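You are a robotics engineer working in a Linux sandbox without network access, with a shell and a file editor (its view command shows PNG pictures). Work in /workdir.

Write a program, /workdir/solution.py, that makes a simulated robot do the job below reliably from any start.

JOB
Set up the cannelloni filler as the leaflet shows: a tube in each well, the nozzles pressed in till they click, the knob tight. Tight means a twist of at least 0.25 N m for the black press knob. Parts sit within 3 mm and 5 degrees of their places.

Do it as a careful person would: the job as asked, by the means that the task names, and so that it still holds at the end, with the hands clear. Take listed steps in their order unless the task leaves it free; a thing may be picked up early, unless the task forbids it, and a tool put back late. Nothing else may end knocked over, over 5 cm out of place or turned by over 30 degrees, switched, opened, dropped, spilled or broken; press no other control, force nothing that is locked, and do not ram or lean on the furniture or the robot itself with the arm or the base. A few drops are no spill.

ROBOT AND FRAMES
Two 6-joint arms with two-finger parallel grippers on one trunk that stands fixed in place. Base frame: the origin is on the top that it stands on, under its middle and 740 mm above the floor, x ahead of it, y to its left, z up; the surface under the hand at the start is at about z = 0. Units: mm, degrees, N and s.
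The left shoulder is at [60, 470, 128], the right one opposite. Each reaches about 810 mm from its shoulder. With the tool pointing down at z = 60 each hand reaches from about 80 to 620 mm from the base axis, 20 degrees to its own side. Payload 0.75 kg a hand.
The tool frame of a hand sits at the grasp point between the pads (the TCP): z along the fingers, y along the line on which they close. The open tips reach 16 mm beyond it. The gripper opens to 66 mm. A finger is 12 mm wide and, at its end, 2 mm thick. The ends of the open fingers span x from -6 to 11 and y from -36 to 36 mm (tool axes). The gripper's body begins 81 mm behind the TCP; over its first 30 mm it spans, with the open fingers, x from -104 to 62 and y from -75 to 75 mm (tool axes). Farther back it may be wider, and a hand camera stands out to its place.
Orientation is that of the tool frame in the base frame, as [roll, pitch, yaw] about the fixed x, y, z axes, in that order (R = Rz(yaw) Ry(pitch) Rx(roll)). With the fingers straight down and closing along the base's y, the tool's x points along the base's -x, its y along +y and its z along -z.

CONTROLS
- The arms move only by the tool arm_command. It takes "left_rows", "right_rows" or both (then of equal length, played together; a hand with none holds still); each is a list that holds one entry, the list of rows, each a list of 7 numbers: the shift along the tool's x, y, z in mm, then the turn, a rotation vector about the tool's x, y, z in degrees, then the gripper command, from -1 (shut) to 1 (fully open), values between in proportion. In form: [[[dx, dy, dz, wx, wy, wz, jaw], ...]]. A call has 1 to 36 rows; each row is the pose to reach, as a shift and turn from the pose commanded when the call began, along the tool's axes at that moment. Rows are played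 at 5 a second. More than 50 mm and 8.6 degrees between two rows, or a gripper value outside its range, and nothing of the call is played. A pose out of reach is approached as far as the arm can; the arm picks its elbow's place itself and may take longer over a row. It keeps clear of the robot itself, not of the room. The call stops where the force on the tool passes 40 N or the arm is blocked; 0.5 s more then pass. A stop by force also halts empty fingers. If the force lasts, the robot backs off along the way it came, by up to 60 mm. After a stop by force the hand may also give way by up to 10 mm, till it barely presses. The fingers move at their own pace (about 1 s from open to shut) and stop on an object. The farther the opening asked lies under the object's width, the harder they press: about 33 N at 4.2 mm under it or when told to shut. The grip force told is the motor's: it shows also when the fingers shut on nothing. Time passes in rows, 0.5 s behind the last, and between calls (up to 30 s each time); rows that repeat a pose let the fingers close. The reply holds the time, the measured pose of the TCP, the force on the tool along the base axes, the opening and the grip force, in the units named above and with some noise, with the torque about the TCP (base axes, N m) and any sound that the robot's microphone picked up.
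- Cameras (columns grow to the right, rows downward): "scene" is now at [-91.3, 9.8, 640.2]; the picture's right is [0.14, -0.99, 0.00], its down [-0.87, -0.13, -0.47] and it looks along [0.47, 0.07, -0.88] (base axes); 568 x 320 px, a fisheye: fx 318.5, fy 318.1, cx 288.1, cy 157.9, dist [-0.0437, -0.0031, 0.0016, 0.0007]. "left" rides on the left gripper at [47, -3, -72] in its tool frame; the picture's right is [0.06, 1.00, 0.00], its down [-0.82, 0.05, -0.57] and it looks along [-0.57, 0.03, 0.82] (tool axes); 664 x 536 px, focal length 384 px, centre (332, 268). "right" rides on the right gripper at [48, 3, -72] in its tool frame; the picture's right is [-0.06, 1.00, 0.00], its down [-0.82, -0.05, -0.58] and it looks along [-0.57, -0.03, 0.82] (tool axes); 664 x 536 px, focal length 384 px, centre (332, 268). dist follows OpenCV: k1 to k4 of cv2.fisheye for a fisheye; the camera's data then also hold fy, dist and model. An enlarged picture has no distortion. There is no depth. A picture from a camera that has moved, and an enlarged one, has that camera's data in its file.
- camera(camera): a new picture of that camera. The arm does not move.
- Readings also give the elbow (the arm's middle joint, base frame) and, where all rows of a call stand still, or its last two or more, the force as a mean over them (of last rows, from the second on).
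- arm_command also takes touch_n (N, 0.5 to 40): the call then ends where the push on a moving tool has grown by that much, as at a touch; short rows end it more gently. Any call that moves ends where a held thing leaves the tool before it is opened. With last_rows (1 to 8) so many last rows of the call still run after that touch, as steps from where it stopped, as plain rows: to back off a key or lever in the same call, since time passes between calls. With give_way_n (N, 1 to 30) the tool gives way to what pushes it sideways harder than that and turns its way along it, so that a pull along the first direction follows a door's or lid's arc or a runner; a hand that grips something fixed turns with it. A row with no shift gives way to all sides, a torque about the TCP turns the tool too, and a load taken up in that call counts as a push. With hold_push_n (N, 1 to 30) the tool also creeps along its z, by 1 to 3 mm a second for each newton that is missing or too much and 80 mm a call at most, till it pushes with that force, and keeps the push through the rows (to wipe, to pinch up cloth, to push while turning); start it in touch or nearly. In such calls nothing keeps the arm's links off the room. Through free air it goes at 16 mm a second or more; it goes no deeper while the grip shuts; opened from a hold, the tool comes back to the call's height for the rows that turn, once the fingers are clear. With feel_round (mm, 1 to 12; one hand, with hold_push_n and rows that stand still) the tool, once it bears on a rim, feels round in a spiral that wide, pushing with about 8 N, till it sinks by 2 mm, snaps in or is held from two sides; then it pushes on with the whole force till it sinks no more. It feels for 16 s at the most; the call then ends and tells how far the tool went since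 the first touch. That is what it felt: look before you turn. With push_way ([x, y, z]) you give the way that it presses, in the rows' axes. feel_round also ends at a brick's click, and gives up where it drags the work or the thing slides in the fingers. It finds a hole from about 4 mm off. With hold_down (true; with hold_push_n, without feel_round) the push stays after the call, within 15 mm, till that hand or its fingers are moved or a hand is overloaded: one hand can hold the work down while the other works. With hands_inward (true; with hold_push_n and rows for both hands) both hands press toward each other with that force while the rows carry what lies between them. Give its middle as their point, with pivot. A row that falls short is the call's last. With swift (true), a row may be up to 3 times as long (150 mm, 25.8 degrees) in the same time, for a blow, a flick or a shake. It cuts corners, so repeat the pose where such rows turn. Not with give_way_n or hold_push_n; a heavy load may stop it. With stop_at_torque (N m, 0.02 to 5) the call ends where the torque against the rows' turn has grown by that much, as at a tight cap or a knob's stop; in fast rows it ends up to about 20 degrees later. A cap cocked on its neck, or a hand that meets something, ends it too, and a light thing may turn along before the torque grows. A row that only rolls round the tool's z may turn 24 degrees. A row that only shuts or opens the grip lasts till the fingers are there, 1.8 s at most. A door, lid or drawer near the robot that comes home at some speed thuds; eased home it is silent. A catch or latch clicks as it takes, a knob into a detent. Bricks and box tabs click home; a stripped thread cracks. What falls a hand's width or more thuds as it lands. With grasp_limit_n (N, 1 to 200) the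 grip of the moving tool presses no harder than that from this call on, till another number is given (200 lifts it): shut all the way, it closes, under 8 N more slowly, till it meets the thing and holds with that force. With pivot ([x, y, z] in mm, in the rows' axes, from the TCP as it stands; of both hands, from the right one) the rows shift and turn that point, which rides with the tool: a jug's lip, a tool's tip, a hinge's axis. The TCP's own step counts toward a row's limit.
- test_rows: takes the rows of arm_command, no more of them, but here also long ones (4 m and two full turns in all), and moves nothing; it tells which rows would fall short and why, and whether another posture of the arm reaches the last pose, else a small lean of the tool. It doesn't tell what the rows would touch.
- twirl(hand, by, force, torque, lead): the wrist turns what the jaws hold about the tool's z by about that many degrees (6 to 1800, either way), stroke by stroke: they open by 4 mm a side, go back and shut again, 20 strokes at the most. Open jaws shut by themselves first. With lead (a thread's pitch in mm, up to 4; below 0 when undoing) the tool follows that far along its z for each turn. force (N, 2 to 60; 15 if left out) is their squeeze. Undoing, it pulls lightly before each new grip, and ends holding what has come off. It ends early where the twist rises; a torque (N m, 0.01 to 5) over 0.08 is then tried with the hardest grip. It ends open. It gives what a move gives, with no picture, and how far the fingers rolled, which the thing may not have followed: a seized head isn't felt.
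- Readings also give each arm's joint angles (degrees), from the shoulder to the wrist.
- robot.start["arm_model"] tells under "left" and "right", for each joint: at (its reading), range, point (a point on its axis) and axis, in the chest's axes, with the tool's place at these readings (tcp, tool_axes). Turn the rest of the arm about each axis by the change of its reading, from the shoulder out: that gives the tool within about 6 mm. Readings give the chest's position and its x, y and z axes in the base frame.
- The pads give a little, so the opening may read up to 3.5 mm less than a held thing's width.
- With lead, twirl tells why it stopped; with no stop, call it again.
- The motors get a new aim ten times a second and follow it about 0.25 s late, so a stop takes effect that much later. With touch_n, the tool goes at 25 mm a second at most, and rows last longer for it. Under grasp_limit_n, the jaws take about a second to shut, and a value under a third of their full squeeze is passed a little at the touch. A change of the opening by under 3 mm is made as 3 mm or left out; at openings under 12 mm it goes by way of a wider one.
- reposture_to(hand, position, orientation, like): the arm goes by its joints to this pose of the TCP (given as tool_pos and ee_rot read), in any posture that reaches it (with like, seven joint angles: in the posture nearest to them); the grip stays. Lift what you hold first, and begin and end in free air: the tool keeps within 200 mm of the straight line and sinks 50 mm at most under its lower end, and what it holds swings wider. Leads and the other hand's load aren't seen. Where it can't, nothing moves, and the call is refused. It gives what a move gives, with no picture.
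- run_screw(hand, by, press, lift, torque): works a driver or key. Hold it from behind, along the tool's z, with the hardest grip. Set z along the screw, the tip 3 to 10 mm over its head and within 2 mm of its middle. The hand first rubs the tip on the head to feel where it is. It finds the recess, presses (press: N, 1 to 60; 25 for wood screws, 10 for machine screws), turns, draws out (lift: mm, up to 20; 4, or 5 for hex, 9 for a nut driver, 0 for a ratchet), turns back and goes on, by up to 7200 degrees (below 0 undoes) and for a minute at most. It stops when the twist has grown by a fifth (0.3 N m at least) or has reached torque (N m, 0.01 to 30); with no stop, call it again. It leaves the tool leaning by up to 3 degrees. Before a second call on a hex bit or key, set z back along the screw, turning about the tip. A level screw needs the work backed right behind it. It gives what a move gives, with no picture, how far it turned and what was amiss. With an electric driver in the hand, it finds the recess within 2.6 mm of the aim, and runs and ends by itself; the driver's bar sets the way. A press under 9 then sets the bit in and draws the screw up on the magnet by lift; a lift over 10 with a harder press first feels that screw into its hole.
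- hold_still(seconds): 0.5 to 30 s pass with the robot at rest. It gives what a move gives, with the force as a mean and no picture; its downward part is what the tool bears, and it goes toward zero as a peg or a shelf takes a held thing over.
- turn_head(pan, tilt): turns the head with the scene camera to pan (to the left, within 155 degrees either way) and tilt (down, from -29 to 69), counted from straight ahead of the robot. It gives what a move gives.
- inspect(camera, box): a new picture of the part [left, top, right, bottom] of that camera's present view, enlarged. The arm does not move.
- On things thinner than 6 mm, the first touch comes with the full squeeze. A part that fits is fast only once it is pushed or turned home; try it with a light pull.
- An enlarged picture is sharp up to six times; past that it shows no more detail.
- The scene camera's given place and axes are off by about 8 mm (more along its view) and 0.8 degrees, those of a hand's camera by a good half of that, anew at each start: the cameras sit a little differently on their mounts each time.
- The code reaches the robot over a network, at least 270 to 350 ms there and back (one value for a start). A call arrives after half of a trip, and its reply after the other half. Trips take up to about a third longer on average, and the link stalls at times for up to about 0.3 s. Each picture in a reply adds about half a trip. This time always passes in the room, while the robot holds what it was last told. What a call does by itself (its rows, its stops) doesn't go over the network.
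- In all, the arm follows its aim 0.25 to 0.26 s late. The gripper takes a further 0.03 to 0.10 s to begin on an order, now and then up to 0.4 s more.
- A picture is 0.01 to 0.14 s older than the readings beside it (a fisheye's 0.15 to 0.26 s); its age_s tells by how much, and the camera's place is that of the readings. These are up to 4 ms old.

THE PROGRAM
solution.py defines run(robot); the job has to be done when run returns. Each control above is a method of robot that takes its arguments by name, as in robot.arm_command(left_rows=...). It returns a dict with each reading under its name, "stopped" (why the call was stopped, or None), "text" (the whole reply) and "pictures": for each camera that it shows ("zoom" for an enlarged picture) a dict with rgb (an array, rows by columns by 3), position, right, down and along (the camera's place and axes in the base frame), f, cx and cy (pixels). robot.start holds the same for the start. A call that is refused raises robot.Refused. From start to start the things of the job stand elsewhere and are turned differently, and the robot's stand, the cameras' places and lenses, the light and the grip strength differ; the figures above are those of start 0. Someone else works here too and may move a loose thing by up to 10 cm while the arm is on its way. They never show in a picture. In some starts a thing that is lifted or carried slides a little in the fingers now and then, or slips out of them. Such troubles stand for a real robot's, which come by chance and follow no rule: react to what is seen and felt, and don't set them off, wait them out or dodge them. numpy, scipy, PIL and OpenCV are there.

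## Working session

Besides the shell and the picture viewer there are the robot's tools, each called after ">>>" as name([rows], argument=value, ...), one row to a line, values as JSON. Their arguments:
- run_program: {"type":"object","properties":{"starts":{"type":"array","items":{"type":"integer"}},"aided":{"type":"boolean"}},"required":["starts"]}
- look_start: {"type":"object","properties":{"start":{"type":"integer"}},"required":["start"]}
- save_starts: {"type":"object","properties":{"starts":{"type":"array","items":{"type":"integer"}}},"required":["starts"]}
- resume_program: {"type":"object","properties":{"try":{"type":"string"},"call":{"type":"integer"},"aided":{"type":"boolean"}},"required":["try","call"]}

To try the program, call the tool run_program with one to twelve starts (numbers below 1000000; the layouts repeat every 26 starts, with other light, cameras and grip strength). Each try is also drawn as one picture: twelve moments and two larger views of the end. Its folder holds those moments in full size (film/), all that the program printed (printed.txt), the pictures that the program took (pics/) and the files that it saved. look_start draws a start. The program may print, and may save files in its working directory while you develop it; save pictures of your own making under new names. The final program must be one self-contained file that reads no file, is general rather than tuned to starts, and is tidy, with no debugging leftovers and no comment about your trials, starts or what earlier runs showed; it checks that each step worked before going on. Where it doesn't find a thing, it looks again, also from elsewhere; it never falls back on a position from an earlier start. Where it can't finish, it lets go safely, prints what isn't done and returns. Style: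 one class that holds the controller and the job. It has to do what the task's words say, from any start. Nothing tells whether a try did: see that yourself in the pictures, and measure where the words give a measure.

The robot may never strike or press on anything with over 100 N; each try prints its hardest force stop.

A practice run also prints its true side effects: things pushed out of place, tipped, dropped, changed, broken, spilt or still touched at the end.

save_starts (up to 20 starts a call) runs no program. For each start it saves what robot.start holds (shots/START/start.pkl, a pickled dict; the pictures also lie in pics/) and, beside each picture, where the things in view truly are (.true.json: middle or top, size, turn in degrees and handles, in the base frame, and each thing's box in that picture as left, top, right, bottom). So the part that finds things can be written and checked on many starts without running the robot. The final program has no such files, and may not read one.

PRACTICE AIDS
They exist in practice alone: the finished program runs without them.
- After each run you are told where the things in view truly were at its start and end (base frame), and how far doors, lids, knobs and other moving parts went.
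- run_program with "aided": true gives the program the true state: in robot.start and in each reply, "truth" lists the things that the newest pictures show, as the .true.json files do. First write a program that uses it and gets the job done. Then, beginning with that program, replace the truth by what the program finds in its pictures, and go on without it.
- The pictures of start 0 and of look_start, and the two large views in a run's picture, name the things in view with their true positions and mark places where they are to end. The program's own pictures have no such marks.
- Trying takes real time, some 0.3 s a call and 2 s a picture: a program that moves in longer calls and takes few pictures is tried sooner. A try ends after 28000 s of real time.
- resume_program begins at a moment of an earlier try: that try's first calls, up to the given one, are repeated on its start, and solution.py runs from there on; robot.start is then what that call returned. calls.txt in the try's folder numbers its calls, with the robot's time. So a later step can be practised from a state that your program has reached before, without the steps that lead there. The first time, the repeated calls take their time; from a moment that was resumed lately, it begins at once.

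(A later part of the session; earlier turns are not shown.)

```bash
cd /workdir; cat src/2_vision.py
```

```text
# ---- Vision: fitting the shapes' edges to the edges in a picture.

def table_pixels(hue, saturation):
    """Where a picture has the table's green. The limits widen where the light or the camera tints it."""
    greenish = (hue > 30) & (hue < 95) & (saturation > 30)
    tint, depth = np.median([hue[greenish], saturation[greenish]], 1) if greenish.any() else (55, 75)
    return (hue > np.clip(tint - 13, 30, 36)) & (hue < np.clip(tint + 20, 85, 95)) & (saturation > min(0.7 * depth, 45))


def make_view(picture, pose, blockers=()):
    """A picture with the camera's pose, and the (shape, pose) pairs that may hide things in it."""
    rgb = np.ascontiguousarray(picture['rgb'][..., :3])
    hue, saturation, value = cv2.split(cv2.cvtColor(cv2.GaussianBlur(rgb, (0, 0), 0.8), cv2.COLOR_RGB2HSV))
    green = table_pixels(hue, saturation)
    red = ((hue < 9) | (hue > 168)) & (saturation > 120) & (value > 45)
    blue = (hue > 100) & (hue < 125) & (saturation > 130) & (value > 45)
    level = np.median(value[green]) if green.any() else 128
    colours = {'green': green, 'red': red, 'blue': blue, 'black': (value < 0.45 * level) & ~red & ~(green & (value > 35)),
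               'pale': ((value > 0.55 * level) | (hue < 32) & (saturation > 70) & (value > 25)) & ~green & ~red & ~blue,
               'brass': (hue > 8) & (hue < 32) & (saturation > 130) & (value > 35)}
    return Record(rgb=rgb, image=cv2.GaussianBlur(rgb.astype(np.float32), (0, 0), 0.8), colours=colours, fields={},
                  f=picture['f'], centre=np.array([picture['cx'], picture['cy']]) - 0.5, pose=pose, blockers=list(blockers))


def project(view, points):
    """The pixels of points, and whether each lies in the picture."""
    local = (points - view.pose[:3, 3]) @ view.pose[:3, :3]
    pixels = local[..., :2] / np.maximum(local[..., 2:], 1) * view.f + view.centre
    return pixels, ((pixels > 3) & (pixels < np.array(view.rgb.shape[1::-1]) - 4)).all(-1) & (local[..., 2] > 10)


def in_sight(view, points):
    seen = project(view, points)[1]
    for shape, pose in view.blockers:
        if seen.any() and not shape.clear:
            back = inverse(pose)
            seen[seen] = ~hides(shape, apply(back, points[seen]), apply(back, view.pose[:3, 3]), 0.8)
    return seen


def has_colour(view, colour, points, spread=1):
    mask = cv2.dilate(view.colours[colour].view(np.uint8), np.ones((spread, spread), np.uint8))
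    pixels, inside = project(view, points)
    column, row = np.moveaxis(np.where(inside[..., None], pixels, 0).round().astype(int), -1, 0)
    return (mask[row, column] > 0) & inside


def outline(view, shape, pose):
    """Points with tangents, in the shape's frame, along those of its edges that the view shows."""
    eye = apply(inverse(pose), view.pose[:3, 3])
    edges = [shape.edges]
    for x, y, z0, r0, z1, r1 in shape.cones:
        cosine = (r0 + (r1 - r0) / (z1 - z0) * (eye[Z] - z0)) / max(np.hypot(eye[X] - x, eye[Y] - y), 1e-6)
        for side in (-1, 1) if abs(cosine) < 0.95 else ():
            a = np.arctan2(eye[Y] - y, eye[X] - x) + side * np.arccos(cosine)
            ends = [(x + r * np.cos(a), y + r * np.sin(a), z) for z, r in ((z0, r0), (z1, r1))]
            edges.append(line(*ends, int(np.clip((z1 - z0) / 2.5, 3, 24))))
    edges = np.vstack(edges)
    if shape.solids.size and not shape.clear or len(shape.hulls) == 1:
        edges = edges[~hides(shape, edges[:, :3], eye, -0.3)]
    return edges[in_sight(view, apply(pose, edges[:, :3]))]


def edge_field(view, coarseness):
    """The direction of the edges, as a double angle, in a picture made so many times smaller."""
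    if coarseness not in view.fields:
        small = cv2.resize(view.image, None, fx=1 / coarseness, fy=1 / coarseness, interpolation=cv2.INTER_AREA)
        gx, gy = (cv2.Sobel(small, cv2.CV_32F, *axis) / 8 for axis in ((1, 0), (0, 1)))
        field = np.dstack([(gx * gx - gy * gy).sum(2), 2 * (gx * gy).sum(2)]) / ((gx * gx + gy * gy).sum(2) + 40)[..., None]
        view.fields[coarseness] = np.pad(cv2.GaussianBlur(field, (0, 0), 1.0), ((1, 1), (1, 1), (0, 0)))
    return view.fields[coarseness]


def rate(view, shape, poses, blur):
    """How well the picture's edges run along the shape's, to within blur mm, for many like poses."""
    edges = outline(view, shape, poses[0])
    if len(edges) < 12:
        return np.zeros(len(poses))
    edges = edges[np.linspace(0, len(edges) - 1, min(len(edges), 110)).astype(int)].astype(np.float32)
    poses = (inverse(view.pose) @ poses).astype(np.float32)
    points, tangents = apply(poses, edges[:, :3]), edges[:, 3:] @ poses[:, :3, :3].swapaxes(1, 2)
    coarseness = 2 ** (max(0, round(2 * np.log2(blur * view.f / max(points[0, :, Z].mean(), 30) / 1.5))) / 2)
    field = edge_field(view, coarseness)
    rays = points[..., :2] / np.maximum(points[..., 2:], 1)
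    dx, dy = np.moveaxis(tangents[..., :2] - rays * tangents[..., 2:], -1, 0)
    cells = ((rays * view.f + view.centre + 0.5) / coarseness + 1).astype(int)
    found = field[cells[..., 1].clip(0, field.shape[0] - 1), cells[..., 0].clip(0, field.shape[1] - 1)]
    return ((found[..., 0] * (dy * dy - dx * dx) - 2 * found[..., 1] * dx * dy) / (dx * dx + dy * dy + 1e-9)).mean(1)


def nearest_edges(view, pixels, normals, reach):
    """How far along each normal the likeliest edge lies, and whether there is one."""
    steps = np.arange(-reach - 1, reach + 1.01, 0.5)
    profile = 0
    for aside in (-1.5, 0, 1.5):
        at = pixels[:, None] + steps[:, None] * normals[:, None] + aside * normals[:, None, ::-1] * [-1, 1]
        profile = profile + cv2.remap(view.image, at.astype(np.float32), None, cv2.INTER_LINEAR,
                                      borderMode=cv2.BORDER_REPLICATE) / 3
    slope, steps = norm(profile[:, 2:] - profile[:, :-2], axis=2), steps[1:-1]
    middle = slope[:, 1:-1]
    peaks = (middle >= slope[:, 2:]) & (middle > slope[:, :-2]) & (middle > 3.5)
    merit = peaks * np.minimum(middle, 25) * np.exp(-0.5 * (steps[1:-1] / (0.8 * reach)) ** 2)
    best, each = merit.argmax(1) + 1, np.arange(len(pixels))
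    a, b, c = (slope[each, best + k] for k in (-1, 0, 1))
    return steps[best] + 0.25 * (a - c) / np.minimum(a - 2 * b + c, -1e-6), merit.max(1) > 0


def refine(view, shape, guess, frame, sigma, start=np.zeros(6), reaches=(8, 6, 5, 4, 3, 3, 2, 2)):
    """Fits a pose that differs from the guess by about sigma along and about the axes of the frame."""
    change, weight, rest = np.array(start, float), 1 / np.square(sigma), inverse(frame) @ guess
    fit = Record(pose=guess, share=0.0, count=0, merit=0.0, change=change, information=np.zeros((6, 6)))
    for reach in reaches:
        moved = frame @ twist(change)
        pose = moved @ rest
        edges = outline(view, shape, pose)
        if len(edges) < 12:
            return fit
        points = apply(pose, edges[:, :3])
        pixels = project(view, points)[0]
        normals = (project(view, points + 0.1 * edges[:, 3:] @ pose[:3, :3].T)[0] - pixels)[:, ::-1] * [1, -1]
        normals /= norm(normals, axis=1, keepdims=True) + 1e-9
        offsets, found = nearest_edges(view, pixels, normals, reach)
        trust = found * np.clip(1 - (offsets / reach) ** 2, 0, 1) ** 2
        depth = (points - view.pose[:3, 3]) @ view.pose[:3, Z]
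        pull = np.c_[normals * view.f, -(normals * (pixels - view.centre)).sum(1)] @ view.pose[:3, :3].T / depth[:, None]

        def slopes(axes, origin):
            return np.c_[pull @ axes, np.radians(np.cross(points - origin, pull)) @ axes]
        j = slopes(frame[:3, :3], moved[:3, 3])
        change += np.linalg.solve(j.T @ (j * trust[:, None]) + np.diag(weight), j.T @ (trust * offsets) - weight * change)
    j, hits = slopes(pose[:3, :3], pose[:3, 3]), found & (abs(offsets) < 1.2)
    return Record(pose=frame @ twist(change) @ rest, share=hits.mean(), count=hits.sum(), change=change,
                  merit=hits.sum() - 0.5 * (~hits).sum() - weight @ change ** 2, information=j.T @ (j * trust[:, None]))


def locate(view, shape, guess, frame, sigma, blur=2.0, tries=2500):
    """As refine, after a search through many poses round the guess."""
    noise = np.random.default_rng(0).normal(size=(tries, 6)) * sigma
    noise[0] = 0
    rest = inverse(frame) @ guess
    scores = rate(view, shape, frame @ twist(noise) @ rest, blur)
    starts = []
    for seed in noise[np.argsort(-scores)[:8]]:
        near = seed + 0.2 * noise[:tries // 12]
        scores = rate(view, shape, frame @ twist(near) @ rest, blur / 2)
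        starts.append((scores.max(), near[scores.argmax()]))
    starts = [np.zeros(6)] + [start for _, start in sorted(starts, key=lambda pair: -pair[0])[:4]]
    return max((refine(view, shape, guess, frame, sigma, start) for start in starts), key=lambda fit: fit.merit)


def about_middle(shape, pose):
    """The frame at a shape's middle, with the base frame's axes."""
    return shift(*apply(pose, shape.middle))


def overturned(shape, pose):
    return pose @ shift(*shape.middle) @ turn(Y, 180) @ shift(*-shape.middle)


def at_rest(shape, pose):
    """Whether a pose is one in which the shape lies on the table."""
    return any(abs(tilt_of(pose) - tilt) < 4 and abs(apply(pose, shape.middle)[Z] - height) < 4 for tilt, height in shape.rests)


def resting(shape, rest, yaw=0.0):
    """The pose of a shape that lies on the table over the origin."""
    return shift(z=rest[1]) @ turn(Z, yaw) @ turn(Y, rest[0]) @ shift(*-shape.middle)


def grid(area, spacing):
    return np.stack(np.meshgrid(np.arange(*area[:2], spacing), np.arange(*area[2:], spacing), [0.0]), -1).reshape(-1, 3)


def area_round(point, reach):
    return (point[:2, None] + [-reach, reach]).ravel()


def spacing_for(shape):
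    return 3.0 if shape.radius < 60 else 5.0


def relief(things, area):
    """A function that tells how high the (shape, pose) pairs rise at points of the area: -inf where there is none."""
    cells = grid(area, 2.0)
    heights = np.full(len(cells), -np.inf, np.float32)
    for shape, pose in things:
        skin = apply(pose, shape.skin)
        near = np.flatnonzero(((cells > skin.min(0)) & (cells < skin.max(0)))[:, :2].all(1))
        for z in np.arange(1, skin[:, Z].max(), 2) if len(near) else ():
            inside = near[distance(shape, apply(inverse(pose), cells[near] + [0, 0, z])) < 0.5]
            heights[inside] = heights[inside].clip(z + 1)
    heights = heights.reshape(-1, len(np.arange(*area[:2], 2.0)))
    return lambda x, y: heights[((y - area[2] + 1) / 2).astype(int).clip(0, heights.shape[0] - 1),
                                ((x - area[0] + 1) / 2).astype(int).clip(0, heights.shape[1] - 1)]


def table_poses(view, shape, rests, area, yaws=None):
    """The ways that the shape may lie on the table: each a pose over the origin, and its likely shifts."""
    spacing = spacing_for(shape)
    spots = grid(area, spacing)
    for rest in rests:
        period = shape.spin if rest[0] in (0, 180) else 180 if shape.reversible else 360
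        hub = apply(resting(shape, rest), shape.marks[0]) if rest[0] in (0, 180) else np.array([0, 0, rest[1]])
        spread = 2 * int(view.f * (spacing + shape.spin / 8) / norm(view.pose[:3, 3])) + 3
        likely = spots[has_colour(view, shape.colour, spots + hub, spread)] if shape.radius < 60 else spots[project(view, spots)[1]]
        for yaw in np.arange(0, max(period, 1), 120 * spacing / shape.radius) if yaws is None else yaws:
            yield resting(shape, rest, yaw), likely


def perched_poses(view, shape, things, area):
    """As table_poses, for the ways that it may lie on the other things or lean on them."""
    spacing, small = spacing_for(shape), shape.radius < 60
    ground = relief(things, area + shape.radius * np.array([-1, 1, -1, 1]))
    spots = grid(area, spacing)
    columns = spots[:, None] + np.arange(10, 200, 6)[:, None] * [0, 0, 1]
    spots = spots[(has_colour(view, shape.colour, columns) if small else project(view, columns)[1]).any(1)].astype(np.float32)
    step = 140 * spacing / shape.radius
    for tilt in np.arange(0, shape.lean + step / 2, step) if len(spots) else ():
        for yaw in np.linspace(0, 360, 1 + int(360 * abs(np.sin(np.radians(tilt))) / step), endpoint=False):
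            pose = resting(shape, (tilt, 0), yaw)
            x, y, z = apply(pose, shape.skin).astype(np.float32).T
            under = z < np.percentile(z, 60)
            heights = (ground(spots[:, :1] + x[under], spots[:, 1:2] + y[under]) - z[under]).max(1)
            yield pose, np.c_[spots[:, :2], heights.clip(-z.min())][heights > -z.min() - 3]


def sightings(view, shape, candidates):
    """The few of the candidate poses that the picture bears out best."""
    scored = []
    for pose, likely in candidates:
        marks, rays = apply(pose, shape.marks), likely + pose[:3, 3] - view.pose[:3, 3]
        if shape.clear:  # seen edge-on, its rims would match any straight line
            likely = likely[abs(rays @ pose[:3, Z]) > 0.3 * norm(rays, axis=1)]
        near = likely[has_colour(view, shape.colour, likely[:, None] + marks[::len(marks) // 2], 5).any(1)]
        share = has_colour(view, shape.colour, near[:, None] + marks, 5).mean(1)
        keep = share > max(0.45, 0.7 * share.max(initial=0) if shape.count == 1 else 0)
        if shape.colour == 'black':  # as are the fingers, and the shade inside other things
            keep[keep] = in_sight(view, near[keep, None] + marks).mean(1) > 0.3
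        near, share = near[keep], share[keep]
        cells = (near[:, :2] // 90) @ [1, 1000]
        for cell in np.unique(cells):
            order = np.flatnonzero(cells == cell)
            order = order[np.argsort(-share[order], kind='stable')][:300]
            poses = shift(*near[order].T) @ pose
            scores = rate(view, shape, poses, 0.7 * spacing_for(shape)) * share[order]
            scored += [(scores[i], poses[i]) for i in np.argsort(-scores)[:10] if scores[i] > 0.15]
    best = []
    for _, pose in sorted(scored, key=lambda pair: -pair[0]):
        if len(best) < (14 if shape.radius < 60 else 4) and not any(alike(shape, pose, other) for other in best):
            best.append(pose)
    return best


def alike(shape, pose, other):
    """Whether two poses lead to the same fit. The knob's ends are too alike to be told apart before that."""
    facing = pose[:3, Z] @ other[:3, Z]
    return norm(apply(pose - other, shape.middle)) < 14 and (facing > -0.5 or shape is not SHAPES['knob'])


def quality(view, shape, fit):
    """From 0 to 1: how well the picture's edges and colours bear a fit out."""
    eye = apply(inverse(fit.pose), view.pose[:3, 3]) - shape.middle
    if shape is SHAPES['knob'] and abs(eye[Z]) < 0.27 * norm(eye) and not stands_free(view, shape, fit.pose):
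        return 0.0  # edge-on, it matches any dark strip
    marks = apply(fit.pose, shape.marks)
    marks = marks[in_sight(view, marks)]
    colour = has_colour(view, shape.colour, marks, 3).mean() if len(marks) else 0.5
    return fit.share * colour * rate(view, shape, fit.pose[None], 0.3)[0].clip(0) ** 0.5 * min(1, fit.count / 25)


def hub_agrees(view, pose):
    """From -1 to 1: whether the picture has brass where the knob, at this pose, would show its hub."""
    eye = apply(inverse(pose), view.pose[:3, 3])
    brass = has_colour(view, 'brass', apply(pose, circle(7.2, 0)[:, :3]), 3).mean()
    return (eye[Z] < -0.3 * norm(eye)) * (2 * brass - 1)


def stands_free(view, shape, pose):
    """Whether the picture shows the table all round a shape's outline, and not inside it."""
    inside = np.zeros(view.rgb.shape[:2], np.uint8)
    cv2.fillConvexPoly(inside, silhouette(view, shape, pose), 1)
    ring = abs(cv2.distanceTransform(1 - inside, cv2.DIST_L2, 3) - 4) < 2
    green = view.colours['green']
    return inside.any() and ring.any() and green[ring].mean() > 0.85 and green[inside > 0].mean() < 0.3


def silhouette(view, shape, pose):
    return cv2.convexHull(project(view, apply(pose, shape.skin))[0].clip(-3000, 3000).astype(np.int32))


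def convincing(shape):
    """The quality that a fit needs; nothing else on the table is red."""
    return 0.33 if shape.colour == 'red' else 0.45


def unexplained(view, shape, twins=False):
    """The pixels of the shape's colour, less those of large known things that could be mistaken for it, or also of its twins."""
    mask = view.colours[shape.colour].astype(np.uint8)
    for other, pose in view.blockers:
        large = min(shape.radius, other.radius) > 60 and not other.clear
        if large and other.colour == shape.colour or twins and other is shape:
            cv2.fillConvexPoly(mask, silhouette(view, other, pose), 0)
    return mask > 0
```

```bash
cd /workdir; ls runs/067_start235/ov | grep finger; python - <<'E'
import cv2,glob,numpy as np
fs=sorted(glob.glob('runs/067_start235/ov/*fingers*'))
ims=[cv2.imread(f) for f in (fs[0],fs[1],fs[2],fs[3])]
cv2.imwrite('v/f235.jpg',np.vstack([np.hstack(ims[:2]),np.hstack(ims[2:])]))
E
```

```text
010_2_calibrate_arm_fingers.jpg
012_4_calibrate_arm_fingers.jpg
015_6_calibrate_arm_fingers.jpg
024_11_calibrate_arm_fingers.jpg
027_13_calibrate_arm_fingers.jpg
029_15_calibrate_arm_fingers.jpg
```

View /workdir/v/f235.jpg

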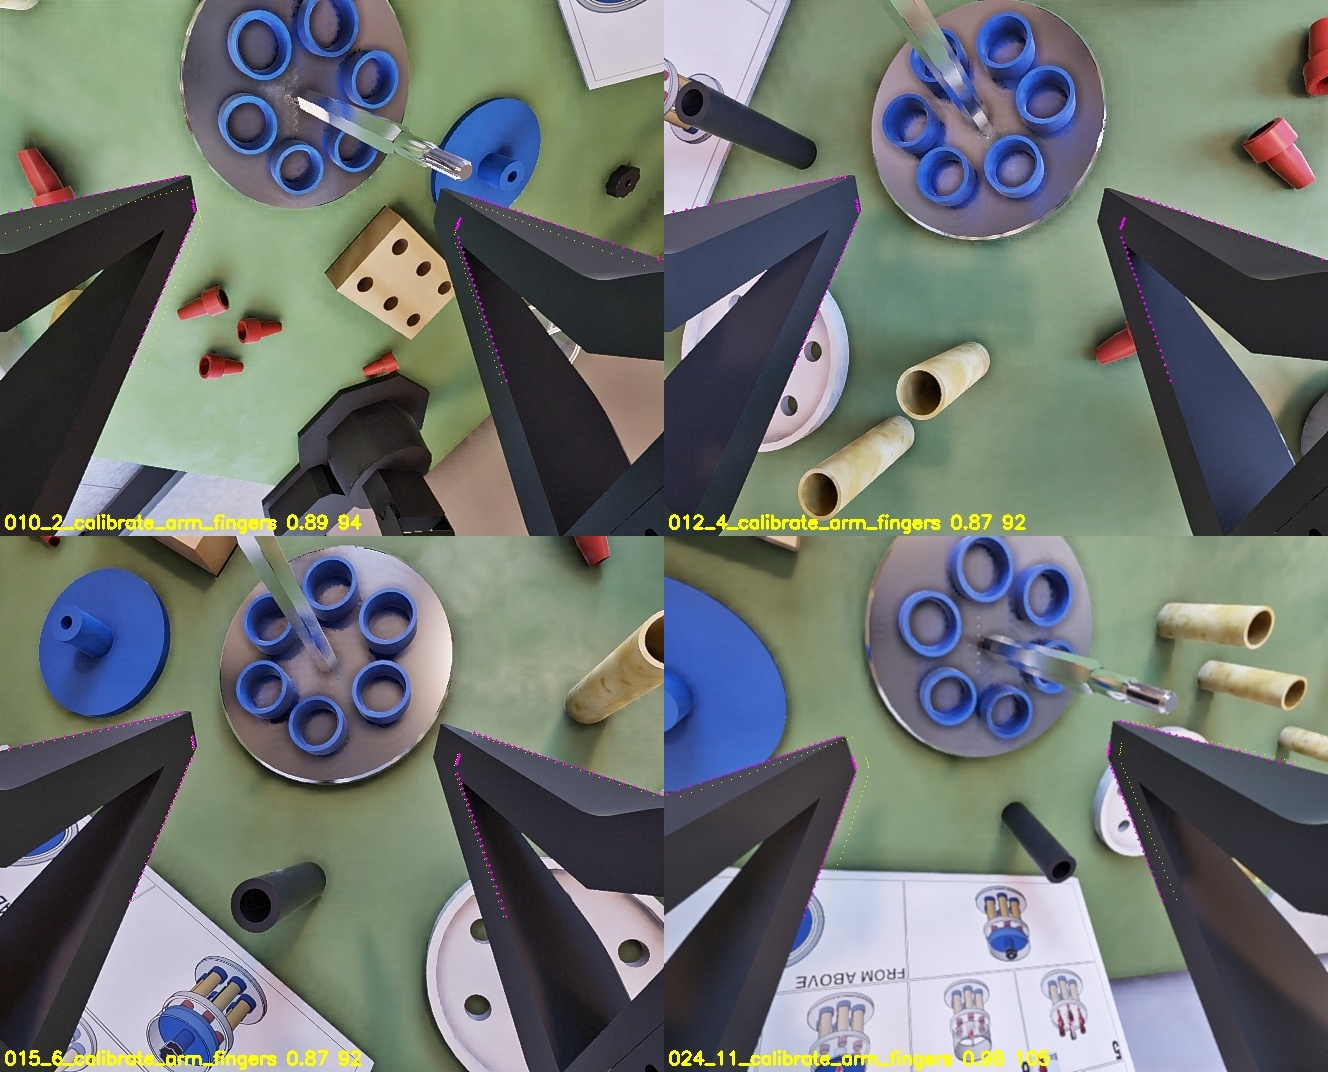

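```bash
cd /workdir; ls shots | wc -l; ls shots | sort -n | tr '\n' ' '; cat dev/fing.py | head -60; nproc; cat runs/067_start235/pics/*left.json | head -60
```

```text
133
0 1 2 3 4 5 6 7 8 9 10 11 12 1000 1001 1002 1003 1004 1005 1006 1007 1008 1009 1010 1011 1012 1013 1014 1015 1016 1017 1018 1019 1020 1021 1022 1023 1024 1025 1026 1027 1028 1029 1030 1031 1032 1033 1034 1035 1036 1037 1038 1039 1040 1041 1042 1043 1044 1045 1046 1047 1048 1049 1050 1051 1052 1053 1054 1055 1056 1057 1058 1059 1060 1061 1062 1063 1064 1065 1066 1067 1068 1069 1070 1071 1072 1073 1074 1075 1076 1077 1078 1079 1080 1081 1082 1083 1084 1085 1086 1087 1088 1089 1090 1091 1092 1093 1094 1095 1096 1097 1098 1099 1100 1101 1102 1103 1104 1105 1106 1107 1108 1109 1110 1111 1112 1113 1114 1115 1116 1117 1118 1119 from geo import *
import geo
from scipy.optimize import least_squares
S={e['tag']:e for e in load(6) if e['kind']=='shot'}
def fpts(v,w):
    V=np.array(v).reshape(-1,3);P=[];D=[]
    for s in(-1,1):
        Q=V*[1,s,1]+[0,s*w/2,0]
        for (a,b,n,t0,t1) in((1,0,24,.03,1),(2,3,8,.12,.88),(3,4,24,.03,1)):
            t=np.linspace(t0,t1,n)[:,None];P.append(Q[a]+t*(Q[b]-Q[a]));D.append(np.tile((Q[b]-Q[a])/np.linalg.norm(Q[b]-Q[a]),(n,1)))
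    return np.vstack(P),np.vstack(D)
def outl(m,eye):
    P,D=fpts(m['v'],m['w']);return P,D,np.zeros(len(P))
geo.outline=outl
if __name__=='__main__':
    obs={66:[[(0,358),(269,271),(276,274),(283,317),(105,750)],[(930,409),(641,295),(635,297),(624,341),(746,750)]],
     33.1:[[(30,400),(363,277),(368,280),(370,323),(246,750)],[(860,440),(552,290),(547,290),(540,334),(616,750)]]}
    p=S['jaw1']['pic']
    def res(x):
        V=np.array([[x[6],x[7],-20],x[8:11],x[11:14],x[14:17],[x[17],x[18],-20]]);T=inv(CAM['left']@exp6(x[:6]));r=[]
        for w,o in obs.items():
            for s,pts in zip((-1,1),o):
                u=px(p,T,V*[1,s,1]+[0,s*w/2,0]);pts=(np.array(pts)+.5)/1.4-.5
                r+=list((u[1:4]-pts[1:4]).ravel())
                for a,b in((0,1),(4,3)):
                    d=u[a]-u[b];d/=np.linalg.norm(d);e=pts[a]-u[b];r.append(d[0]*e[1]-d[1]*e[0])
        return np.r_[r,x[:6]/[3,3,3,.45,.45,.45],(x[13]-16)*3,(x[14]+6)*3]
    o=least_squares(res,np.r_[np.zeros(6),22,20,6,2,16,6,0,16,-6,0,16,-22,2]);x=o.x;print(x,o.fun)
    v=np.array([[x[6],x[7],-20],x[8:11],x[11:14],x[14:17],[x[17],x[18],-20]]).ravel()
    pics=[];ws=[];Ts=[];hs=[]
    for k,w in(('jaw1',66),('jaw0.5',49.5),('jaw0',33.05),('jaw-0.5',16.5)):
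        pics.append(S[k]['pic']);ws.append(S[k]['r']['left_grip_width']);Ts.append(inv(CAM['left']@exp6(x[:6])));hs.append('left')
    for s in range(13):
        d=pickle.load(open(f'/workdir/shots/{s}/start.pkl','rb'))
        for h in SIDE:
            p=d['pictures'][h];m=dict(v=v,w=66,solids=[]);best=None
            for dz in(-8,-4,0,4,8):
                T0=pose(np.eye(3),[0,0,dz])@inv(CAM[h]);T,sc=coarse(p,m,T0,35)
                c=T[:3,:3]@[0,0,10]+T[:3,3];T0[:3,3]+=c-(T0[:3,:3]@[0,0,10]+T0[:3,3])
                _,T1,st=bundle([p],lambda _:m,[],[T0],[],psig=(5,5,5,.5,.5,.5),Ks=(8,6,4,3,2,2))
                k=st[0][0]*st[0][1]
                if best is None or k>best[0]: best=(k,T1[0])
            if best[0]>85: pics.append(p);ws.append(66);Ts.append(best[1]);hs.append(h)
    print(len(pics))
    # joint refinement: geometry shared, camera per picture (the four jaw pictures share one)
    imgs=[prep(p) for p in pics];idx=[0]*4+list(range(1,len(pics)-3));X=np.array([log6(inv(CAM[h])@inv(T)) for h,T in zip(hs,Ts)])[3:]
    for K in(3,2,2,1.5):
        M=[]
        for p,img,w,h,i in zip(pics,imgs,ws,hs,idx):
            u,n,off,ok,g=meas(p,img,dict(v=v,w=w,solids=[]),inv(CAM[h]@exp6(X[i])),K);M.append((u+n*off[:,None],n,ok&(abs(off)<K)))
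        v0=v.copy()
        def res(z):
            r=[]
            for p,w,h,i,(u,n,ok) in zip(pics,ws,hs,idx,M):
                r+=list((((px(p,inv(CAM[h]@exp6(z[15+6*i:21+6*i])),fpts(z[:15],w)[0])-u)*n).sum(1))[ok]/.5)
            return np.r_[r,(z[15:].reshape(-1,6)/[3,3,3,.45,.45,.45]).ravel(),(z[:15]-v0)/np.array([2,2,.01,2,.3,2,2,.3,2,2,.3,2,2,2,.01])]
        z=least_squares(res,np.r_[v,X.ravel()],loss='soft_l1',max_nfev=8).x;v=z[:15];X=z[15:].reshape(-1,6)
    print(v.reshape(-1,3));print(X.mean(0),X.std(0));print(X[:9]);print([int(m[2].sum()) for m in M])
2
{"position": [303.7, 35.6, 287.0], "right": [-0.0566, 0.9983, 0.0167], "down": [0.8225, 0.0371, 0.5675], "along": [0.5659, 0.0459, -0.8233], "f": 384.1, "cx": 332.0, "cy": 268.0, "age_s": 0.074}{"position": [290.4, 14.4, 299.1], "right": [0.6212, -0.7012, 0.35], "down": [-0.7617, -0.4353, 0.48], "along": [-0.1843, -0.5648, -0.8044], "f": 384.1, "cx": 332.0, "cy": 268.0, "age_s": 0.081}{"position": [210.5, -13.1, 267.1], "right": [-0.884, -0.3803, -0.2718], "down": [-0.3926, 0.9196, -0.0101], "along": [0.2538, 0.0977, -0.9623], "f": 384.1, "cx": 332.0, "cy": 268.0, "age_s": 0.073}{"position": [385.8, 33.2, 277.5], "right": [-0.5174, 0.8139, -0.2642], "down": [0.8512, 0.5212, -0.0615], "along": [0.0876, -0.2567, -0.9625], "f": 384.1, "cx": 332.0, "cy": 268.0, "age_s": 0.096}{"position": [342.7, 16.4, 288.2], "right": [-0.9832, 0.1797, 0.0318], "down": [0.1801, 0.9836, 0.0113], "along": [-0.0292, 0.0168, -0.9994], "f": 384.1, "cx": 332.0, "cy": 268.0, "age_s": 0.081}{"position": [212.6, -82.3, 288.8], "right": [-0.8371, 0.4558, -0.3028], "down": [0.2743, 0.8283, 0.4886], "along": [0.4734, 0.3259, -0.8183], "f": 384.1, "cx": 332.0, "cy": 268.0, "age_s": 0.071}{"position": [243.5, 25.2, 273.6], "right": [-0.9676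, -0.0338, -0.25], "down": [-0.0344, 0.9994, -0.0018], "along": [0.2499, 0.0069, -0.9683], "f": 384.1, "cx": 332.0, "cy": 268.0, "age_s": 0.075}{"position": [474.5, 308.6, 203.8], "right": [-0.999, -0.0258, 0.0371], "down": [-0.0231, 0.9972, 0.0711], "along": [-0.0389, 0.0702, -0.9968], "f": 384.1, "cx": 332.0, "cy": 268.0, "age_s": 0.072}{"position": [465.8, 288.3, 184.8], "right": [-0.9993, -0.0173, 0.0346], "down": [-0.0148, 0.9972, 0.0731], "along": [-0.0357, 0.0726, -0.9967], "f": 384.1, "cx": 332.0, "cy": 268.0, "age_s": 0.072}{"position": [371.4, -65.0, 201.9], "right": [-0.9948, -0.0998, 0.0185], "down": [-0.0974, 0.99, 0.1028], "along": [-0.0286, 0.1005, -0.9945], "f": 384.1, "cx": 332.0, "cy": 268.0, "age_s": 0.096}{"position": [372.9, -64.2, 204.8], "right": [-0.9939, -0.1092, 0.0113], "down": [-0.1075, 0.9891, 0.1007], "along": [-0.0222, 0.0988, -0.9948], "f": 384.1, "cx": 332.0, "cy": 268.0, "age_s": 0.088}{"position": [372.9, -66.3, 172.6], "right": [-0.9947, -0.0996, 0.0235], "down": [-0.0964, 0.9889, 0.1128], "along": [-0.0344, 0.11, -0.9934], "f": 384.1, "cx": 332.0, "cy": 268.0, "age_s": 0.074}{"position": [369.3, -46.1, 210.1], "right": [-0.995, -0.0972, 0.0248], "down": [-0.0935, 0.9883, 0.121], "along": [-0.0362, 0.1181, -0.9923], "f": 384.1, "cx": 332.0, "cy": 268.0, "age_s": 0.092}{"position": [307.5, 170.3, 207.1], "right": [-0.7824, 0.6222, 0.0269], "down": [0.6225, 0.7801, 0.0624], "along": [0.0179, 0.0655, -0.9977], "f": 384.1, "cx": 332.0, "cy": 268.0, "age_s": 0.083}{"position": [287.9, 156.2, 186.2], "right": [-0.7793, 0.6258, 0.0299], "down": [0.6262, 0.7766, 0.0686], "along": [0.0197, 0.0722, -0.9972], "f": 384.1, "cx": 332.0, "cy": 268.0, "age_s": 0.09}{"position": [283.9, -118.8, 203.9], "right": [-0.6344, -0.7726, -0.0272], "down": [-0.7694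, 0.6277, 0.1179], "along": [-0.0739, 0.0957, -0.9927], "f": 384.1, "cx": 332.0, "cy": 268.0, "age_s": 0.093}{"position": [286.9, -118.8, 201.3], "right": [-0.6366, -0.7704, -0.0339], "down": [-0.7668, 0.6277, 0.1336], "along": [-0.0817, 0.1112, -0.9905], "f": 384.1, "cx": 332.0, "cy": 268.0, "age_s": 0.091}{"position": [284.8, -120.0, 206.1], "right": [-0.6382, -0.7693, -0.0282], "down": [-0.7647, 0.6293, 0.1384], "along": [-0.0887, 0.1099, -0.9899], "f": 384.1, "cx": 332.0, "cy": 268.0, "age_s": 0.083}{"position": [282.9, -120.0, 203.1], "right": [-0.6369, -0.7701, -0.036], "down": [-0.7662, 0.627, 0.141], "along": [-0.086, 0.1174, -0.9893], "f": 384.1, "cx": 332.0, "cy": 268.0, "age_s": 0.08}{"position": [286.5, -122.0, 201.1], "right": [-0.6357, -0.7709, -0.0413], "down": [-0.7676, 0.6255, 0.14], "along": [-0.0821, 0.1208, -0.9893], "f": 384.1, "cx": 332.0, "cy": 268.0, "age_s": 0.075}{"position": [289.6, -118.1, 200.6], "right": [-0.6398, -0.7675, -0.0396], "down": [-0.7626, 0.6276, 0.1571], "along": [-0.0957, 0.1308, -0.9868], "f": 384.1, "cx": 332.0, "cy": 268.0, "age_s": 0.071}{"position": [227.4, 153.3, 191.7], "right": [-0.6587, 0.7525, -0.0026], "down": [0.7486, 0.6556, 0.0986], "along": [0.0759, 0.063, -0.9951], "f": 384.1, "cx": 332.0, "cy": 268.0, "age_s": 0.098}{"position": [336.7, 356.3, 204.7], "right": [-0.8801, 0.4744, 0.0209], "down": [0.4748, 0.8783, 0.0561], "along": [0.0082, 0.0593, -0.9982], "f": 384.1, "cx": 332.0, "cy": 268.0, "age_s": 0.085}{"position": [315.6, 339.7, 187.3], "right": [-0.8782, 0.478, 0.0149], "down": [0.4778, 0.8759, 0.0666], "along": [0.0188, 0.0656, -0.9976], "f": 384.1, "cx": 332.0, "cy": 268.0, "age_s": 0.08}{"position": [330.6, -42.7, 208.5], "right": [-0.999, -0.001, 0.0449], "down": [0.0039, 0.9938, 0.1106], "along": [-0.0447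, 0.1107, -0.9928], "f": 384.1, "cx": 332.0, "cy": 268.0, "age_s": 0.098}{"position": [330.7, -39.3, 181.2], "right": [-0.9996, -0.0076, 0.0286], "down": [-0.0045, 0.9942, 0.1076], "along": [-0.0292, 0.1075, -0.9938], "f": 384.1, "cx": 332.0, "cy": 268.0, "age_s": 0.102}{"position": [332.2, -15.6, 217.1], "right": [-0.9994, -0.0077, 0.0334], "down": [-0.0038, 0.9934, 0.115], "along": [-0.0341, 0.1147, -0.9928], "f": 384.1, "cx": 332.0, "cy": 268.0, "age_s": 0.103}{"position": [189.9, 302.9, 205.5], "right": [-0.0329, 0.9994, 0.008], "down": [0.9979, 0.0324, 0.0563], "along": [0.0561, 0.0098, -0.9983], "f": 384.1, "cx": 332.0, "cy": 268.0, "age_s": 0.098}{"position": [159.6, 299.1, 186.4], "right": [-0.0281, 0.9994, 0.0171], "down": [0.9978, 0.0271, 0.0604], "along": [0.06, 0.0187, -0.998], "f": 384.1, "cx": 332.0, "cy": 268.0, "age_s": 0.081}{"position": [285.2, -67.1, 208.4], "right": [-0.6219, -0.7826, -0.0291], "down": [-0.7805, 0.6164, 0.1047], "along": [-0.0641, 0.0878, -0.994], "f": 384.1, "cx": 332.0, "cy": 268.0, "age_s": 0.072}{"position": [283.1, -69.0, 201.6], "right": [-0.6284, -0.7769, -0.0387], "down": [-0.7744, 0.6203, 0.125], "along": [-0.0731, 0.1085, -0.9914], "f": 384.1, "cx": 332.0, "cy": 268.0, "age_s": 0.093}{"position": [285.8, -67.4, 201.0], "right": [-0.6194, -0.7846, -0.0286], "down": [-0.7807, 0.6116, 0.1286], "along": [-0.0834, 0.102, -0.9913], "f": 384.1, "cx": 332.0, "cy": 268.0, "age_s": 0.081}{"position": [287.1, -70.2, 199.8], "right": [-0.6203, -0.7834, -0.039], "down": [-0.7791, 0.6097, 0.1456], "along": [-0.0904, 0.1207, -0.9886], "f": 384.1, "cx": 332.0, "cy": 268.0, "age_s": 0.084}{"position": [287.6, -73.6, 199.8], "right": [-0.6244, -0.7803, -0.0358], "down": [-0.775, 0.6131, 0.1534], "along": [-0.0977, 0.1236, -0.9875], "f": 384.1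, "cx": 332.0, "cy": 268.0, "age_s": 0.085}{"position": [289.4, -72.3, 170.1], "right": [-0.6232, -0.7808, -0.0454], "down": [-0.7762, 0.6103, 0.1584], "along": [-0.096, 0.1339, -0.9863], "f": 384.1, "cx": 332.0, "cy": 268.0, "age_s": 0.09}{"position": [272.7, -59.9, 208.8], "right": [-0.6252, -0.7789, -0.0492], "down": [-0.7742, 0.611, 0.1656], "along": [-0.0988, 0.1416, -0.985], "f": 384.1, "cx": 332.0, "cy": 268.0, "age_s": 0.084}{"position": [407.4, 141.1, 143.5], "right": [0.6587, -0.752, -0.0273], "down": [-0.7468, -0.6577, 0.0983], "along": [-0.0919, -0.0444, -0.9948], "f": 384.1, "cx": 332.0, "cy": 268.0, "age_s": 0.088}{"position": [439.6, 179.1, 145.0], "right": [-0.6509, 0.7592, 0.0009], "down": [0.7579, 0.6496, 0.0605], "along": [0.0453, 0.04, -0.9981], "f": 384.1, "cx": 332.0, "cy": 268.0, "age_s": 0.102}{"position": [426.8, 176.0, 147.6], "right": [-0.9834, -0.1773, 0.0375], "down": [-0.1736, 0.981, 0.0874], "along": [-0.0523, 0.0794, -0.9955], "f": 384.1, "cx": 332.0, "cy": 268.0, "age_s": 0.1}{"position": [412.3, 156.2, 142.5], "right": [-0.3295, -0.9441, -0.0017], "down": [-0.9374, 0.327, 0.1197], "along": [-0.1124, 0.041, -0.9928], "f": 384.1, "cx": 332.0, "cy": 268.0, "age_s": 0.089}{"position": [420.1, 156.1, 105.9], "right": [-0.3502, -0.9366, -0.01], "down": [-0.9276, 0.3453, 0.1423], "along": [-0.1299, 0.0592, -0.9898], "f": 384.1, "cx": 332.0, "cy": 268.0, "age_s": 0.095}{"position": [326.4, -92.6, 318.5], "right": [-0.9951, -0.0972, 0.0124], "down": [-0.0942, 0.9835, 0.1544], "along": [-0.0273, 0.1525, -0.9879], "f": 384.1, "cx": 332.0, "cy": 268.0, "age_s": 0.075}{"position": [327.9, -89.5, 220.9], "right": [-0.9947, -0.103, 0.0112], "down": [-0.0997, 0.9809, 0.1672], "along": [-0.0283, 0.1651, -0.9859], "f": 384.1, "cx": 332.0, "cy": 268.0, "age_s":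 0.091}{"position": [326.0, -71.0, 258.9], "right": [-0.9933, -0.1154, 0.0064], "down": [-0.1131, 0.9813, 0.1559], "along": [-0.0243, 0.1541, -0.9877], "f": 384.1, "cx": 332.0, "cy": 268.0, "age_s": 0.088}{"position": [68.0, -67.5, 76.1], "right": [0.9865, 0.1625, -0.0201], "down": [0.0706, -0.3116, 0.9476], "along": [0.1477, -0.9362, -0.319], "f": 384.1, "cx": 332.0, "cy": 268.0, "age_s": 0.101}{"position": [66.9, -105.7, 64.2], "right": [0.9781, 0.2072, -0.0196], "down": [0.0851, -0.312, 0.9463], "along": [0.19, -0.9272, -0.3227], "f": 384.1, "cx": 332.0, "cy": 268.0, "age_s": 0.099}{"position": [373.0, -51.2, 253.4], "right": [-0.9999, 0.0094, 0.0054], "down": [0.0089, 0.9977, -0.0681], "along": [-0.006, -0.068, -0.9977], "f": 384.1, "cx": 332.0, "cy": 268.0, "age_s": 0.091}{"position": [308.1, 191.0, 69.2], "right": [0.7038, -0.7089, -0.0452], "down": [-0.1672, -0.2272, 0.9594], "along": [-0.6904, -0.6677, -0.2784], "f": 384.1, "cx": 332.0, "cy": 268.0, "age_s": 0.087}{"position": [336.9, 224.5, 70.1], "right": [0.7423, -0.6697, -0.0237], "down": [-0.0932, -0.1382, 0.986], "along": [-0.6636, -0.7297, -0.165], "f": 384.1, "cx": 332.0, "cy": 268.0, "age_s": 0.093}{"position": [299.9, 197.2, 62.0], "right": [0.7493, -0.6611, -0.0374], "down": [-0.0824, -0.1492, 0.9853], "along": [-0.657, -0.7353, -0.1663], "f": 384.1, "cx": 332.0, "cy": 268.0, "age_s": 0.093}{"position": [326.6, -36.3, 253.0], "right": [-0.9943, 0.1067, 0.0062], "down": [0.1069, 0.993, 0.0506], "along": [-0.0008, 0.0511, -0.9987], "f": 384.1, "cx": 332.0, "cy": 268.0, "age_s": 0.102}{"position": [328.1, -33.4, 250.3], "right": [-0.9957, 0.0915, 0.0083], "down": [0.0919, 0.9942, 0.0566], "along": [-0.003, 0.0571, -0.9984], "f": 384.1, "cx": 332.0, "cy": 268.0, "age_s": 0.091}{"position": [309.1, 192.9, 56.2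], "right": [0.7045, -0.7087, -0.0386], "down": [-0.0886, -0.1417, 0.9859], "along": [-0.7042, -0.6912, -0.1626], "f": 384.1, "cx": 332.0, "cy": 268.0, "age_s": 0.086}{"position": [354.2, 213.3, 67.7], "right": [0.6588, -0.7519, -0.0261], "down": [-0.1035, -0.1248, 0.9868], "along": [-0.7452, -0.6473, -0.16], "f": 384.1, "cx": 332.0, "cy": 268.0, "age_s": 0.088}{"position": [271.5, 138.8, 144.1], "right": [-0.661, 0.7497, 0.0333], "down": [0.7448, 0.65, 0.151], "along": [0.0915, 0.1245, -0.988], "f": 384.1, "cx": 332.0, "cy": 268.0, "age_s": 0.083}{"position": [110.7, -182.2, 132.4], "right": [-0.9022, -0.3984, -0.1652], "down": [-0.4269, 0.8793, 0.2112], "along": [0.0612, 0.261, -0.9634], "f": 384.1, "cx": 332.0, "cy": 268.0, "age_s": 0.072}{"position": [134.2, -189.7, 106.8], "right": [-0.9032, -0.4284, -0.0262], "down": [-0.4221, 0.8758, 0.234], "along": [-0.0773, 0.2224, -0.9719], "f": 384.1, "cx": 332.0, "cy": 268.0, "age_s": 0.083}{"position": [361.8, 48.6, 178.6], "right": [0.9705, -0.2393, -0.0304], "down": [0.0188, -0.0508, 0.9986], "along": [-0.2405, -0.9697, -0.0447], "f": 384.1, "cx": 332.0, "cy": 268.0, "age_s": 0.074}{"position": [358.4, 50.3, 175.0], "right": [0.9705, -0.2377, -0.0397], "down": [0.0233, -0.0715, 0.9972], "along": [-0.2399, -0.9687, -0.0638], "f": 384.1, "cx": 332.0, "cy": 268.0, "age_s": 0.096}{"position": [359.2, 50.3, 177.7], "right": [0.9694, -0.2423, -0.0389], "down": [0.0253, -0.0586, 0.998], "along": [-0.2441, -0.9685, -0.0506], "f": 384.1, "cx": 332.0, "cy": 268.0, "age_s": 0.095}{"position": [358.5, 50.1, 174.5], "right": [0.971, -0.2358, -0.0403], "down": [0.0261, -0.0633, 0.9977], "along": [-0.2377, -0.9697, -0.0553], "f": 384.1, "cx": 332.0, "cy": 268.0, "age_s": 0.1}{"position": [360.0, 49.4, 176.2], "right": [0.9698, -0.241, -0.037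], "down": [0.0232, -0.0598, 0.998], "along": [-0.2427, -0.9687, -0.0524], "f": 384.1, "cx": 332.0, "cy": 268.0, "age_s": 0.091}{"position": [360.2, 51.8, 175.8], "right": [0.9709, -0.2358, -0.0404], "down": [0.027, -0.0598, 0.9979], "along": [-0.2377, -0.97, -0.0517], "f": 384.1, "cx": 332.0, "cy": 268.0, "age_s": 0.071}{"position": [180.4, 182.5, 131.8], "right": [-0.0179, 0.9999, -0.0002], "down": [0.989, 0.0178, 0.147], "along": [0.147, 0.0025, -0.9891], "f": 384.1, "cx": 332.0, "cy": 268.0, "age_s": 0.076}{"position": [307.7, 183.8, 69.4], "right": [0.0295, -0.9994, -0.0126], "down": [-0.1594, -0.0171, 0.987], "along": [-0.9868, -0.0271, -0.1599], "f": 384.1, "cx": 332.0, "cy": 268.0, "age_s": 0.095}{"position": [262.9, 194.7, 63.6], "right": [0.0708, -0.9972, -0.0235], "down": [-0.1613, -0.0347, 0.9863], "along": [-0.9843, -0.0661, -0.1633], "f": 384.1, "cx": 332.0, "cy": 268.0, "age_s": 0.07}{"position": [325.7, -46.6, 250.4], "right": [-0.4493, -0.8917, -0.0546], "down": [-0.8923, 0.4448, 0.0768], "along": [-0.0442, 0.0832, -0.9956], "f": 384.1, "cx": 332.0, "cy": 268.0, "age_s": 0.074}{"position": [323.8, -39.4, 247.5], "right": [-0.4074, -0.9121, -0.0455], "down": [-0.9116, 0.4033, 0.0789], "along": [-0.0535, 0.0736, -0.9959], "f": 384.1, "cx": 332.0, "cy": 268.0, "age_s": 0.084}{"position": [323.9, -37.3, 246.7], "right": [-0.4009, -0.915, -0.0461], "down": [-0.9148, 0.3971, 0.0747], "along": [-0.0499, 0.0722, -0.9962], "f": 384.1, "cx": 332.0, "cy": 268.0, "age_s": 0.07}{"position": [321.2, -38.4, 245.6], "right": [-0.3982, -0.9161, -0.0469], "down": [-0.916, 0.3944, 0.0737], "along": [-0.049, 0.0724, -0.9962], "f": 384.1, "cx": 332.0, "cy": 268.0, "age_s": 0.075}{"position": [323.6, -39.1, 247.2], "right": [-0.3636, -0.9304, -0.047], "down": [-0.9301, 0.3597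, 0.0744], "along": [-0.0523, 0.0708, -0.9962], "f": 384.1, "cx": 332.0, "cy": 268.0, "age_s": 0.087}{"position": [323.6, -37.8, 248.3], "right": [-0.4237, -0.9049, -0.0416], "down": [-0.905, 0.4209, 0.0618], "along": [-0.0383, 0.0639, -0.9973], "f": 384.1, "cx": 332.0, "cy": 268.0, "age_s": 0.072}{"position": [220.6, 70.5, 62.3], "right": [0.6971, -0.7159, -0.0378], "down": [-0.0968, -0.1462, 0.9845], "along": [-0.7104, -0.6827, -0.1712], "f": 384.1, "cx": 332.0, "cy": 268.0, "age_s": 0.082}{"position": [240.2, 104.2, 81.7], "right": [0.7554, -0.6542, -0.0384], "down": [-0.1516, -0.2315, 0.9609], "along": [-0.6376, -0.7201, -0.274], "f": 384.1, "cx": 332.0, "cy": 268.0, "age_s": 0.096}{"position": [212.0, 80.4, 67.2], "right": [0.7598, -0.6492, -0.0368], "down": [-0.1562, -0.2371, 0.9589], "along": [-0.6311, -0.7227, -0.2815], "f": 384.1, "cx": 332.0, "cy": 268.0, "age_s": 0.077}{"position": [381.1, -48.6, 253.6], "right": [-0.8911, 0.4537, 0.0126], "down": [0.4516, 0.889, -0.0751], "along": [-0.0453, -0.0612, -0.9971], "f": 384.1, "cx": 332.0, "cy": 268.0, "age_s": 0.094}{"position": [375.9, -47.0, 252.1], "right": [-0.9068, 0.4216, 0.0024], "down": [0.42, 0.9037, -0.0831], "along": [-0.0372, -0.0743, -0.9966], "f": 384.1, "cx": 332.0, "cy": 268.0, "age_s": 0.081}{"position": [376.9, -45.7, 253.5], "right": [-0.9122, 0.4093, 0.0167], "down": [0.4069, 0.9101, -0.0789], "along": [-0.0475, -0.0651, -0.9968], "f": 384.1, "cx": 332.0, "cy": 268.0, "age_s": 0.082}{"position": [375.0, -46.1, 253.2], "right": [-0.9276, 0.3734, 0.0082], "down": [0.3718, 0.9254, -0.0737], "along": [-0.0351, -0.0653, -0.9973], "f": 384.1, "cx": 332.0, "cy": 268.0, "age_s": 0.07}{"position": [376.7, -47.1, 254.0], "right": [-0.9293, 0.3688, 0.0162], "down": [0.3668, 0.9275, -0.0719], "along": [-0.0416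, -0.061, -0.9973], "f": 384.1, "cx": 332.0, "cy": 268.0, "age_s": 0.08}{"position": [375.5, -46.0, 250.5], "right": [-0.9254, 0.3788, 0.012], "down": [0.3774, 0.9239, -0.062], "along": [-0.0345, -0.0529, -0.998], "f": 384.1, "cx": 332.0, "cy": 268.0, "age_s": 0.096}{"position": [278.8, 102.2, 69.8], "right": [0.7051, -0.7087, -0.0245], "down": [-0.1649, -0.1974, 0.9664], "along": [-0.6897, -0.6774, -0.2561], "f": 384.1, "cx": 332.0, "cy": 268.0, "age_s": 0.091}{"position": [235.6, 57.0, 143.3], "right": [-0.7367, 0.6753, 0.0341], "down": [0.671, 0.7238, 0.1604], "along": [0.0837, 0.141, -0.9864], "f": 384.1, "cx": 332.0, "cy": 268.0, "age_s": 0.07}{"position": [310.6, 129.0, 64.4], "right": [0.7107, -0.7028, -0.031], "down": [-0.0915, -0.136, 0.9865], "along": [-0.6975, -0.6983, -0.161], "f": 384.1, "cx": 332.0, "cy": 268.0, "age_s": 0.097}{"position": [275.5, 106.5, 59.3], "right": [0.7229, -0.6901, -0.0332], "down": [-0.0914, -0.1434, 0.9855], "along": [-0.6849, -0.7094, -0.1668], "f": 384.1, "cx": 332.0, "cy": 268.0, "age_s": 0.102}{"position": [280.4, -70.1, 251.5], "right": [-0.6574, -0.7521, -0.0451], "down": [-0.7528, 0.6531, 0.0822], "along": [-0.0323, 0.088, -0.9956], "f": 384.1, "cx": 332.0, "cy": 268.0, "age_s": 0.102}{"position": [279.5, -67.2, 245.5], "right": [-0.6375, -0.7697, -0.0342], "down": [-0.7693, 0.6337, 0.0811], "along": [-0.0408, 0.0781, -0.9961], "f": 384.1, "cx": 332.0, "cy": 268.0, "age_s": 0.103}{"position": [279.9, -65.7, 244.8], "right": [-0.6448, -0.7635, -0.0354], "down": [-0.7635, 0.6411, 0.0778], "along": [-0.0367, 0.0773, -0.9964], "f": 384.1, "cx": 332.0, "cy": 268.0, "age_s": 0.1}{"position": [280.2, -65.3, 244.4], "right": [-0.6656, -0.7454, -0.0365], "down": [-0.7456, 0.662, 0.0762], "along": [-0.0326, 0.0779, -0.9965], "f": 384.1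, "cx": 332.0, "cy": 268.0, "age_s": 0.098}{"position": [279.9, -66.5, 246.4], "right": [-0.6686, -0.7428, -0.0337], "down": [-0.743, 0.6655, 0.0711], "along": [-0.0304, 0.0727, -0.9969], "f": 384.1, "cx": 332.0, "cy": 268.0, "age_s": 0.102}{"position": [278.2, -65.5, 245.3], "right": [-0.6491, -0.7599, -0.0345], "down": [-0.7602, 0.6464, 0.0666], "along": [-0.0283, 0.0694, -0.9972], "f": 384.1, "cx": 332.0, "cy": 268.0, "age_s": 0.094}{"position": [281.1, 103.7, 60.7], "right": [0.6958, -0.7178, -0.0242], "down": [-0.105, -0.135, 0.9853], "along": [-0.7105, -0.683, -0.1692], "f": 384.1, "cx": 332.0, "cy": 268.0, "age_s": 0.081}{"position": [307.1, 133.6, 67.4], "right": [0.7436, -0.6681, -0.0281], "down": [-0.0913, -0.143, 0.9855], "along": [-0.6625, -0.7301, -0.1674], "f": 384.1, "cx": 332.0, "cy": 268.0, "age_s": 0.095}{"position": [274.5, 107.0, 62.6], "right": [0.7353, -0.6765, -0.0409], "down": [-0.0912, -0.1586, 0.9831], "along": [-0.6715, -0.7192, -0.1783], "f": 384.1, "cx": 332.0, "cy": 268.0, "age_s": 0.092}{"position": [279.4, -77.5, 255.5], "right": [-0.022, -0.9984, -0.0528], "down": [-0.998, 0.0188, 0.061], "along": [-0.0599, 0.054, -0.9967], "f": 384.1, "cx": 332.0, "cy": 268.0, "age_s": 0.072}{"position": [281.3, 102.9, 59.5], "right": [0.6906, -0.7231, -0.0184], "down": [-0.1112, -0.1312, 0.9851], "along": [-0.7147, -0.6782, -0.171], "f": 384.1, "cx": 332.0, "cy": 268.0, "age_s": 0.087}
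```

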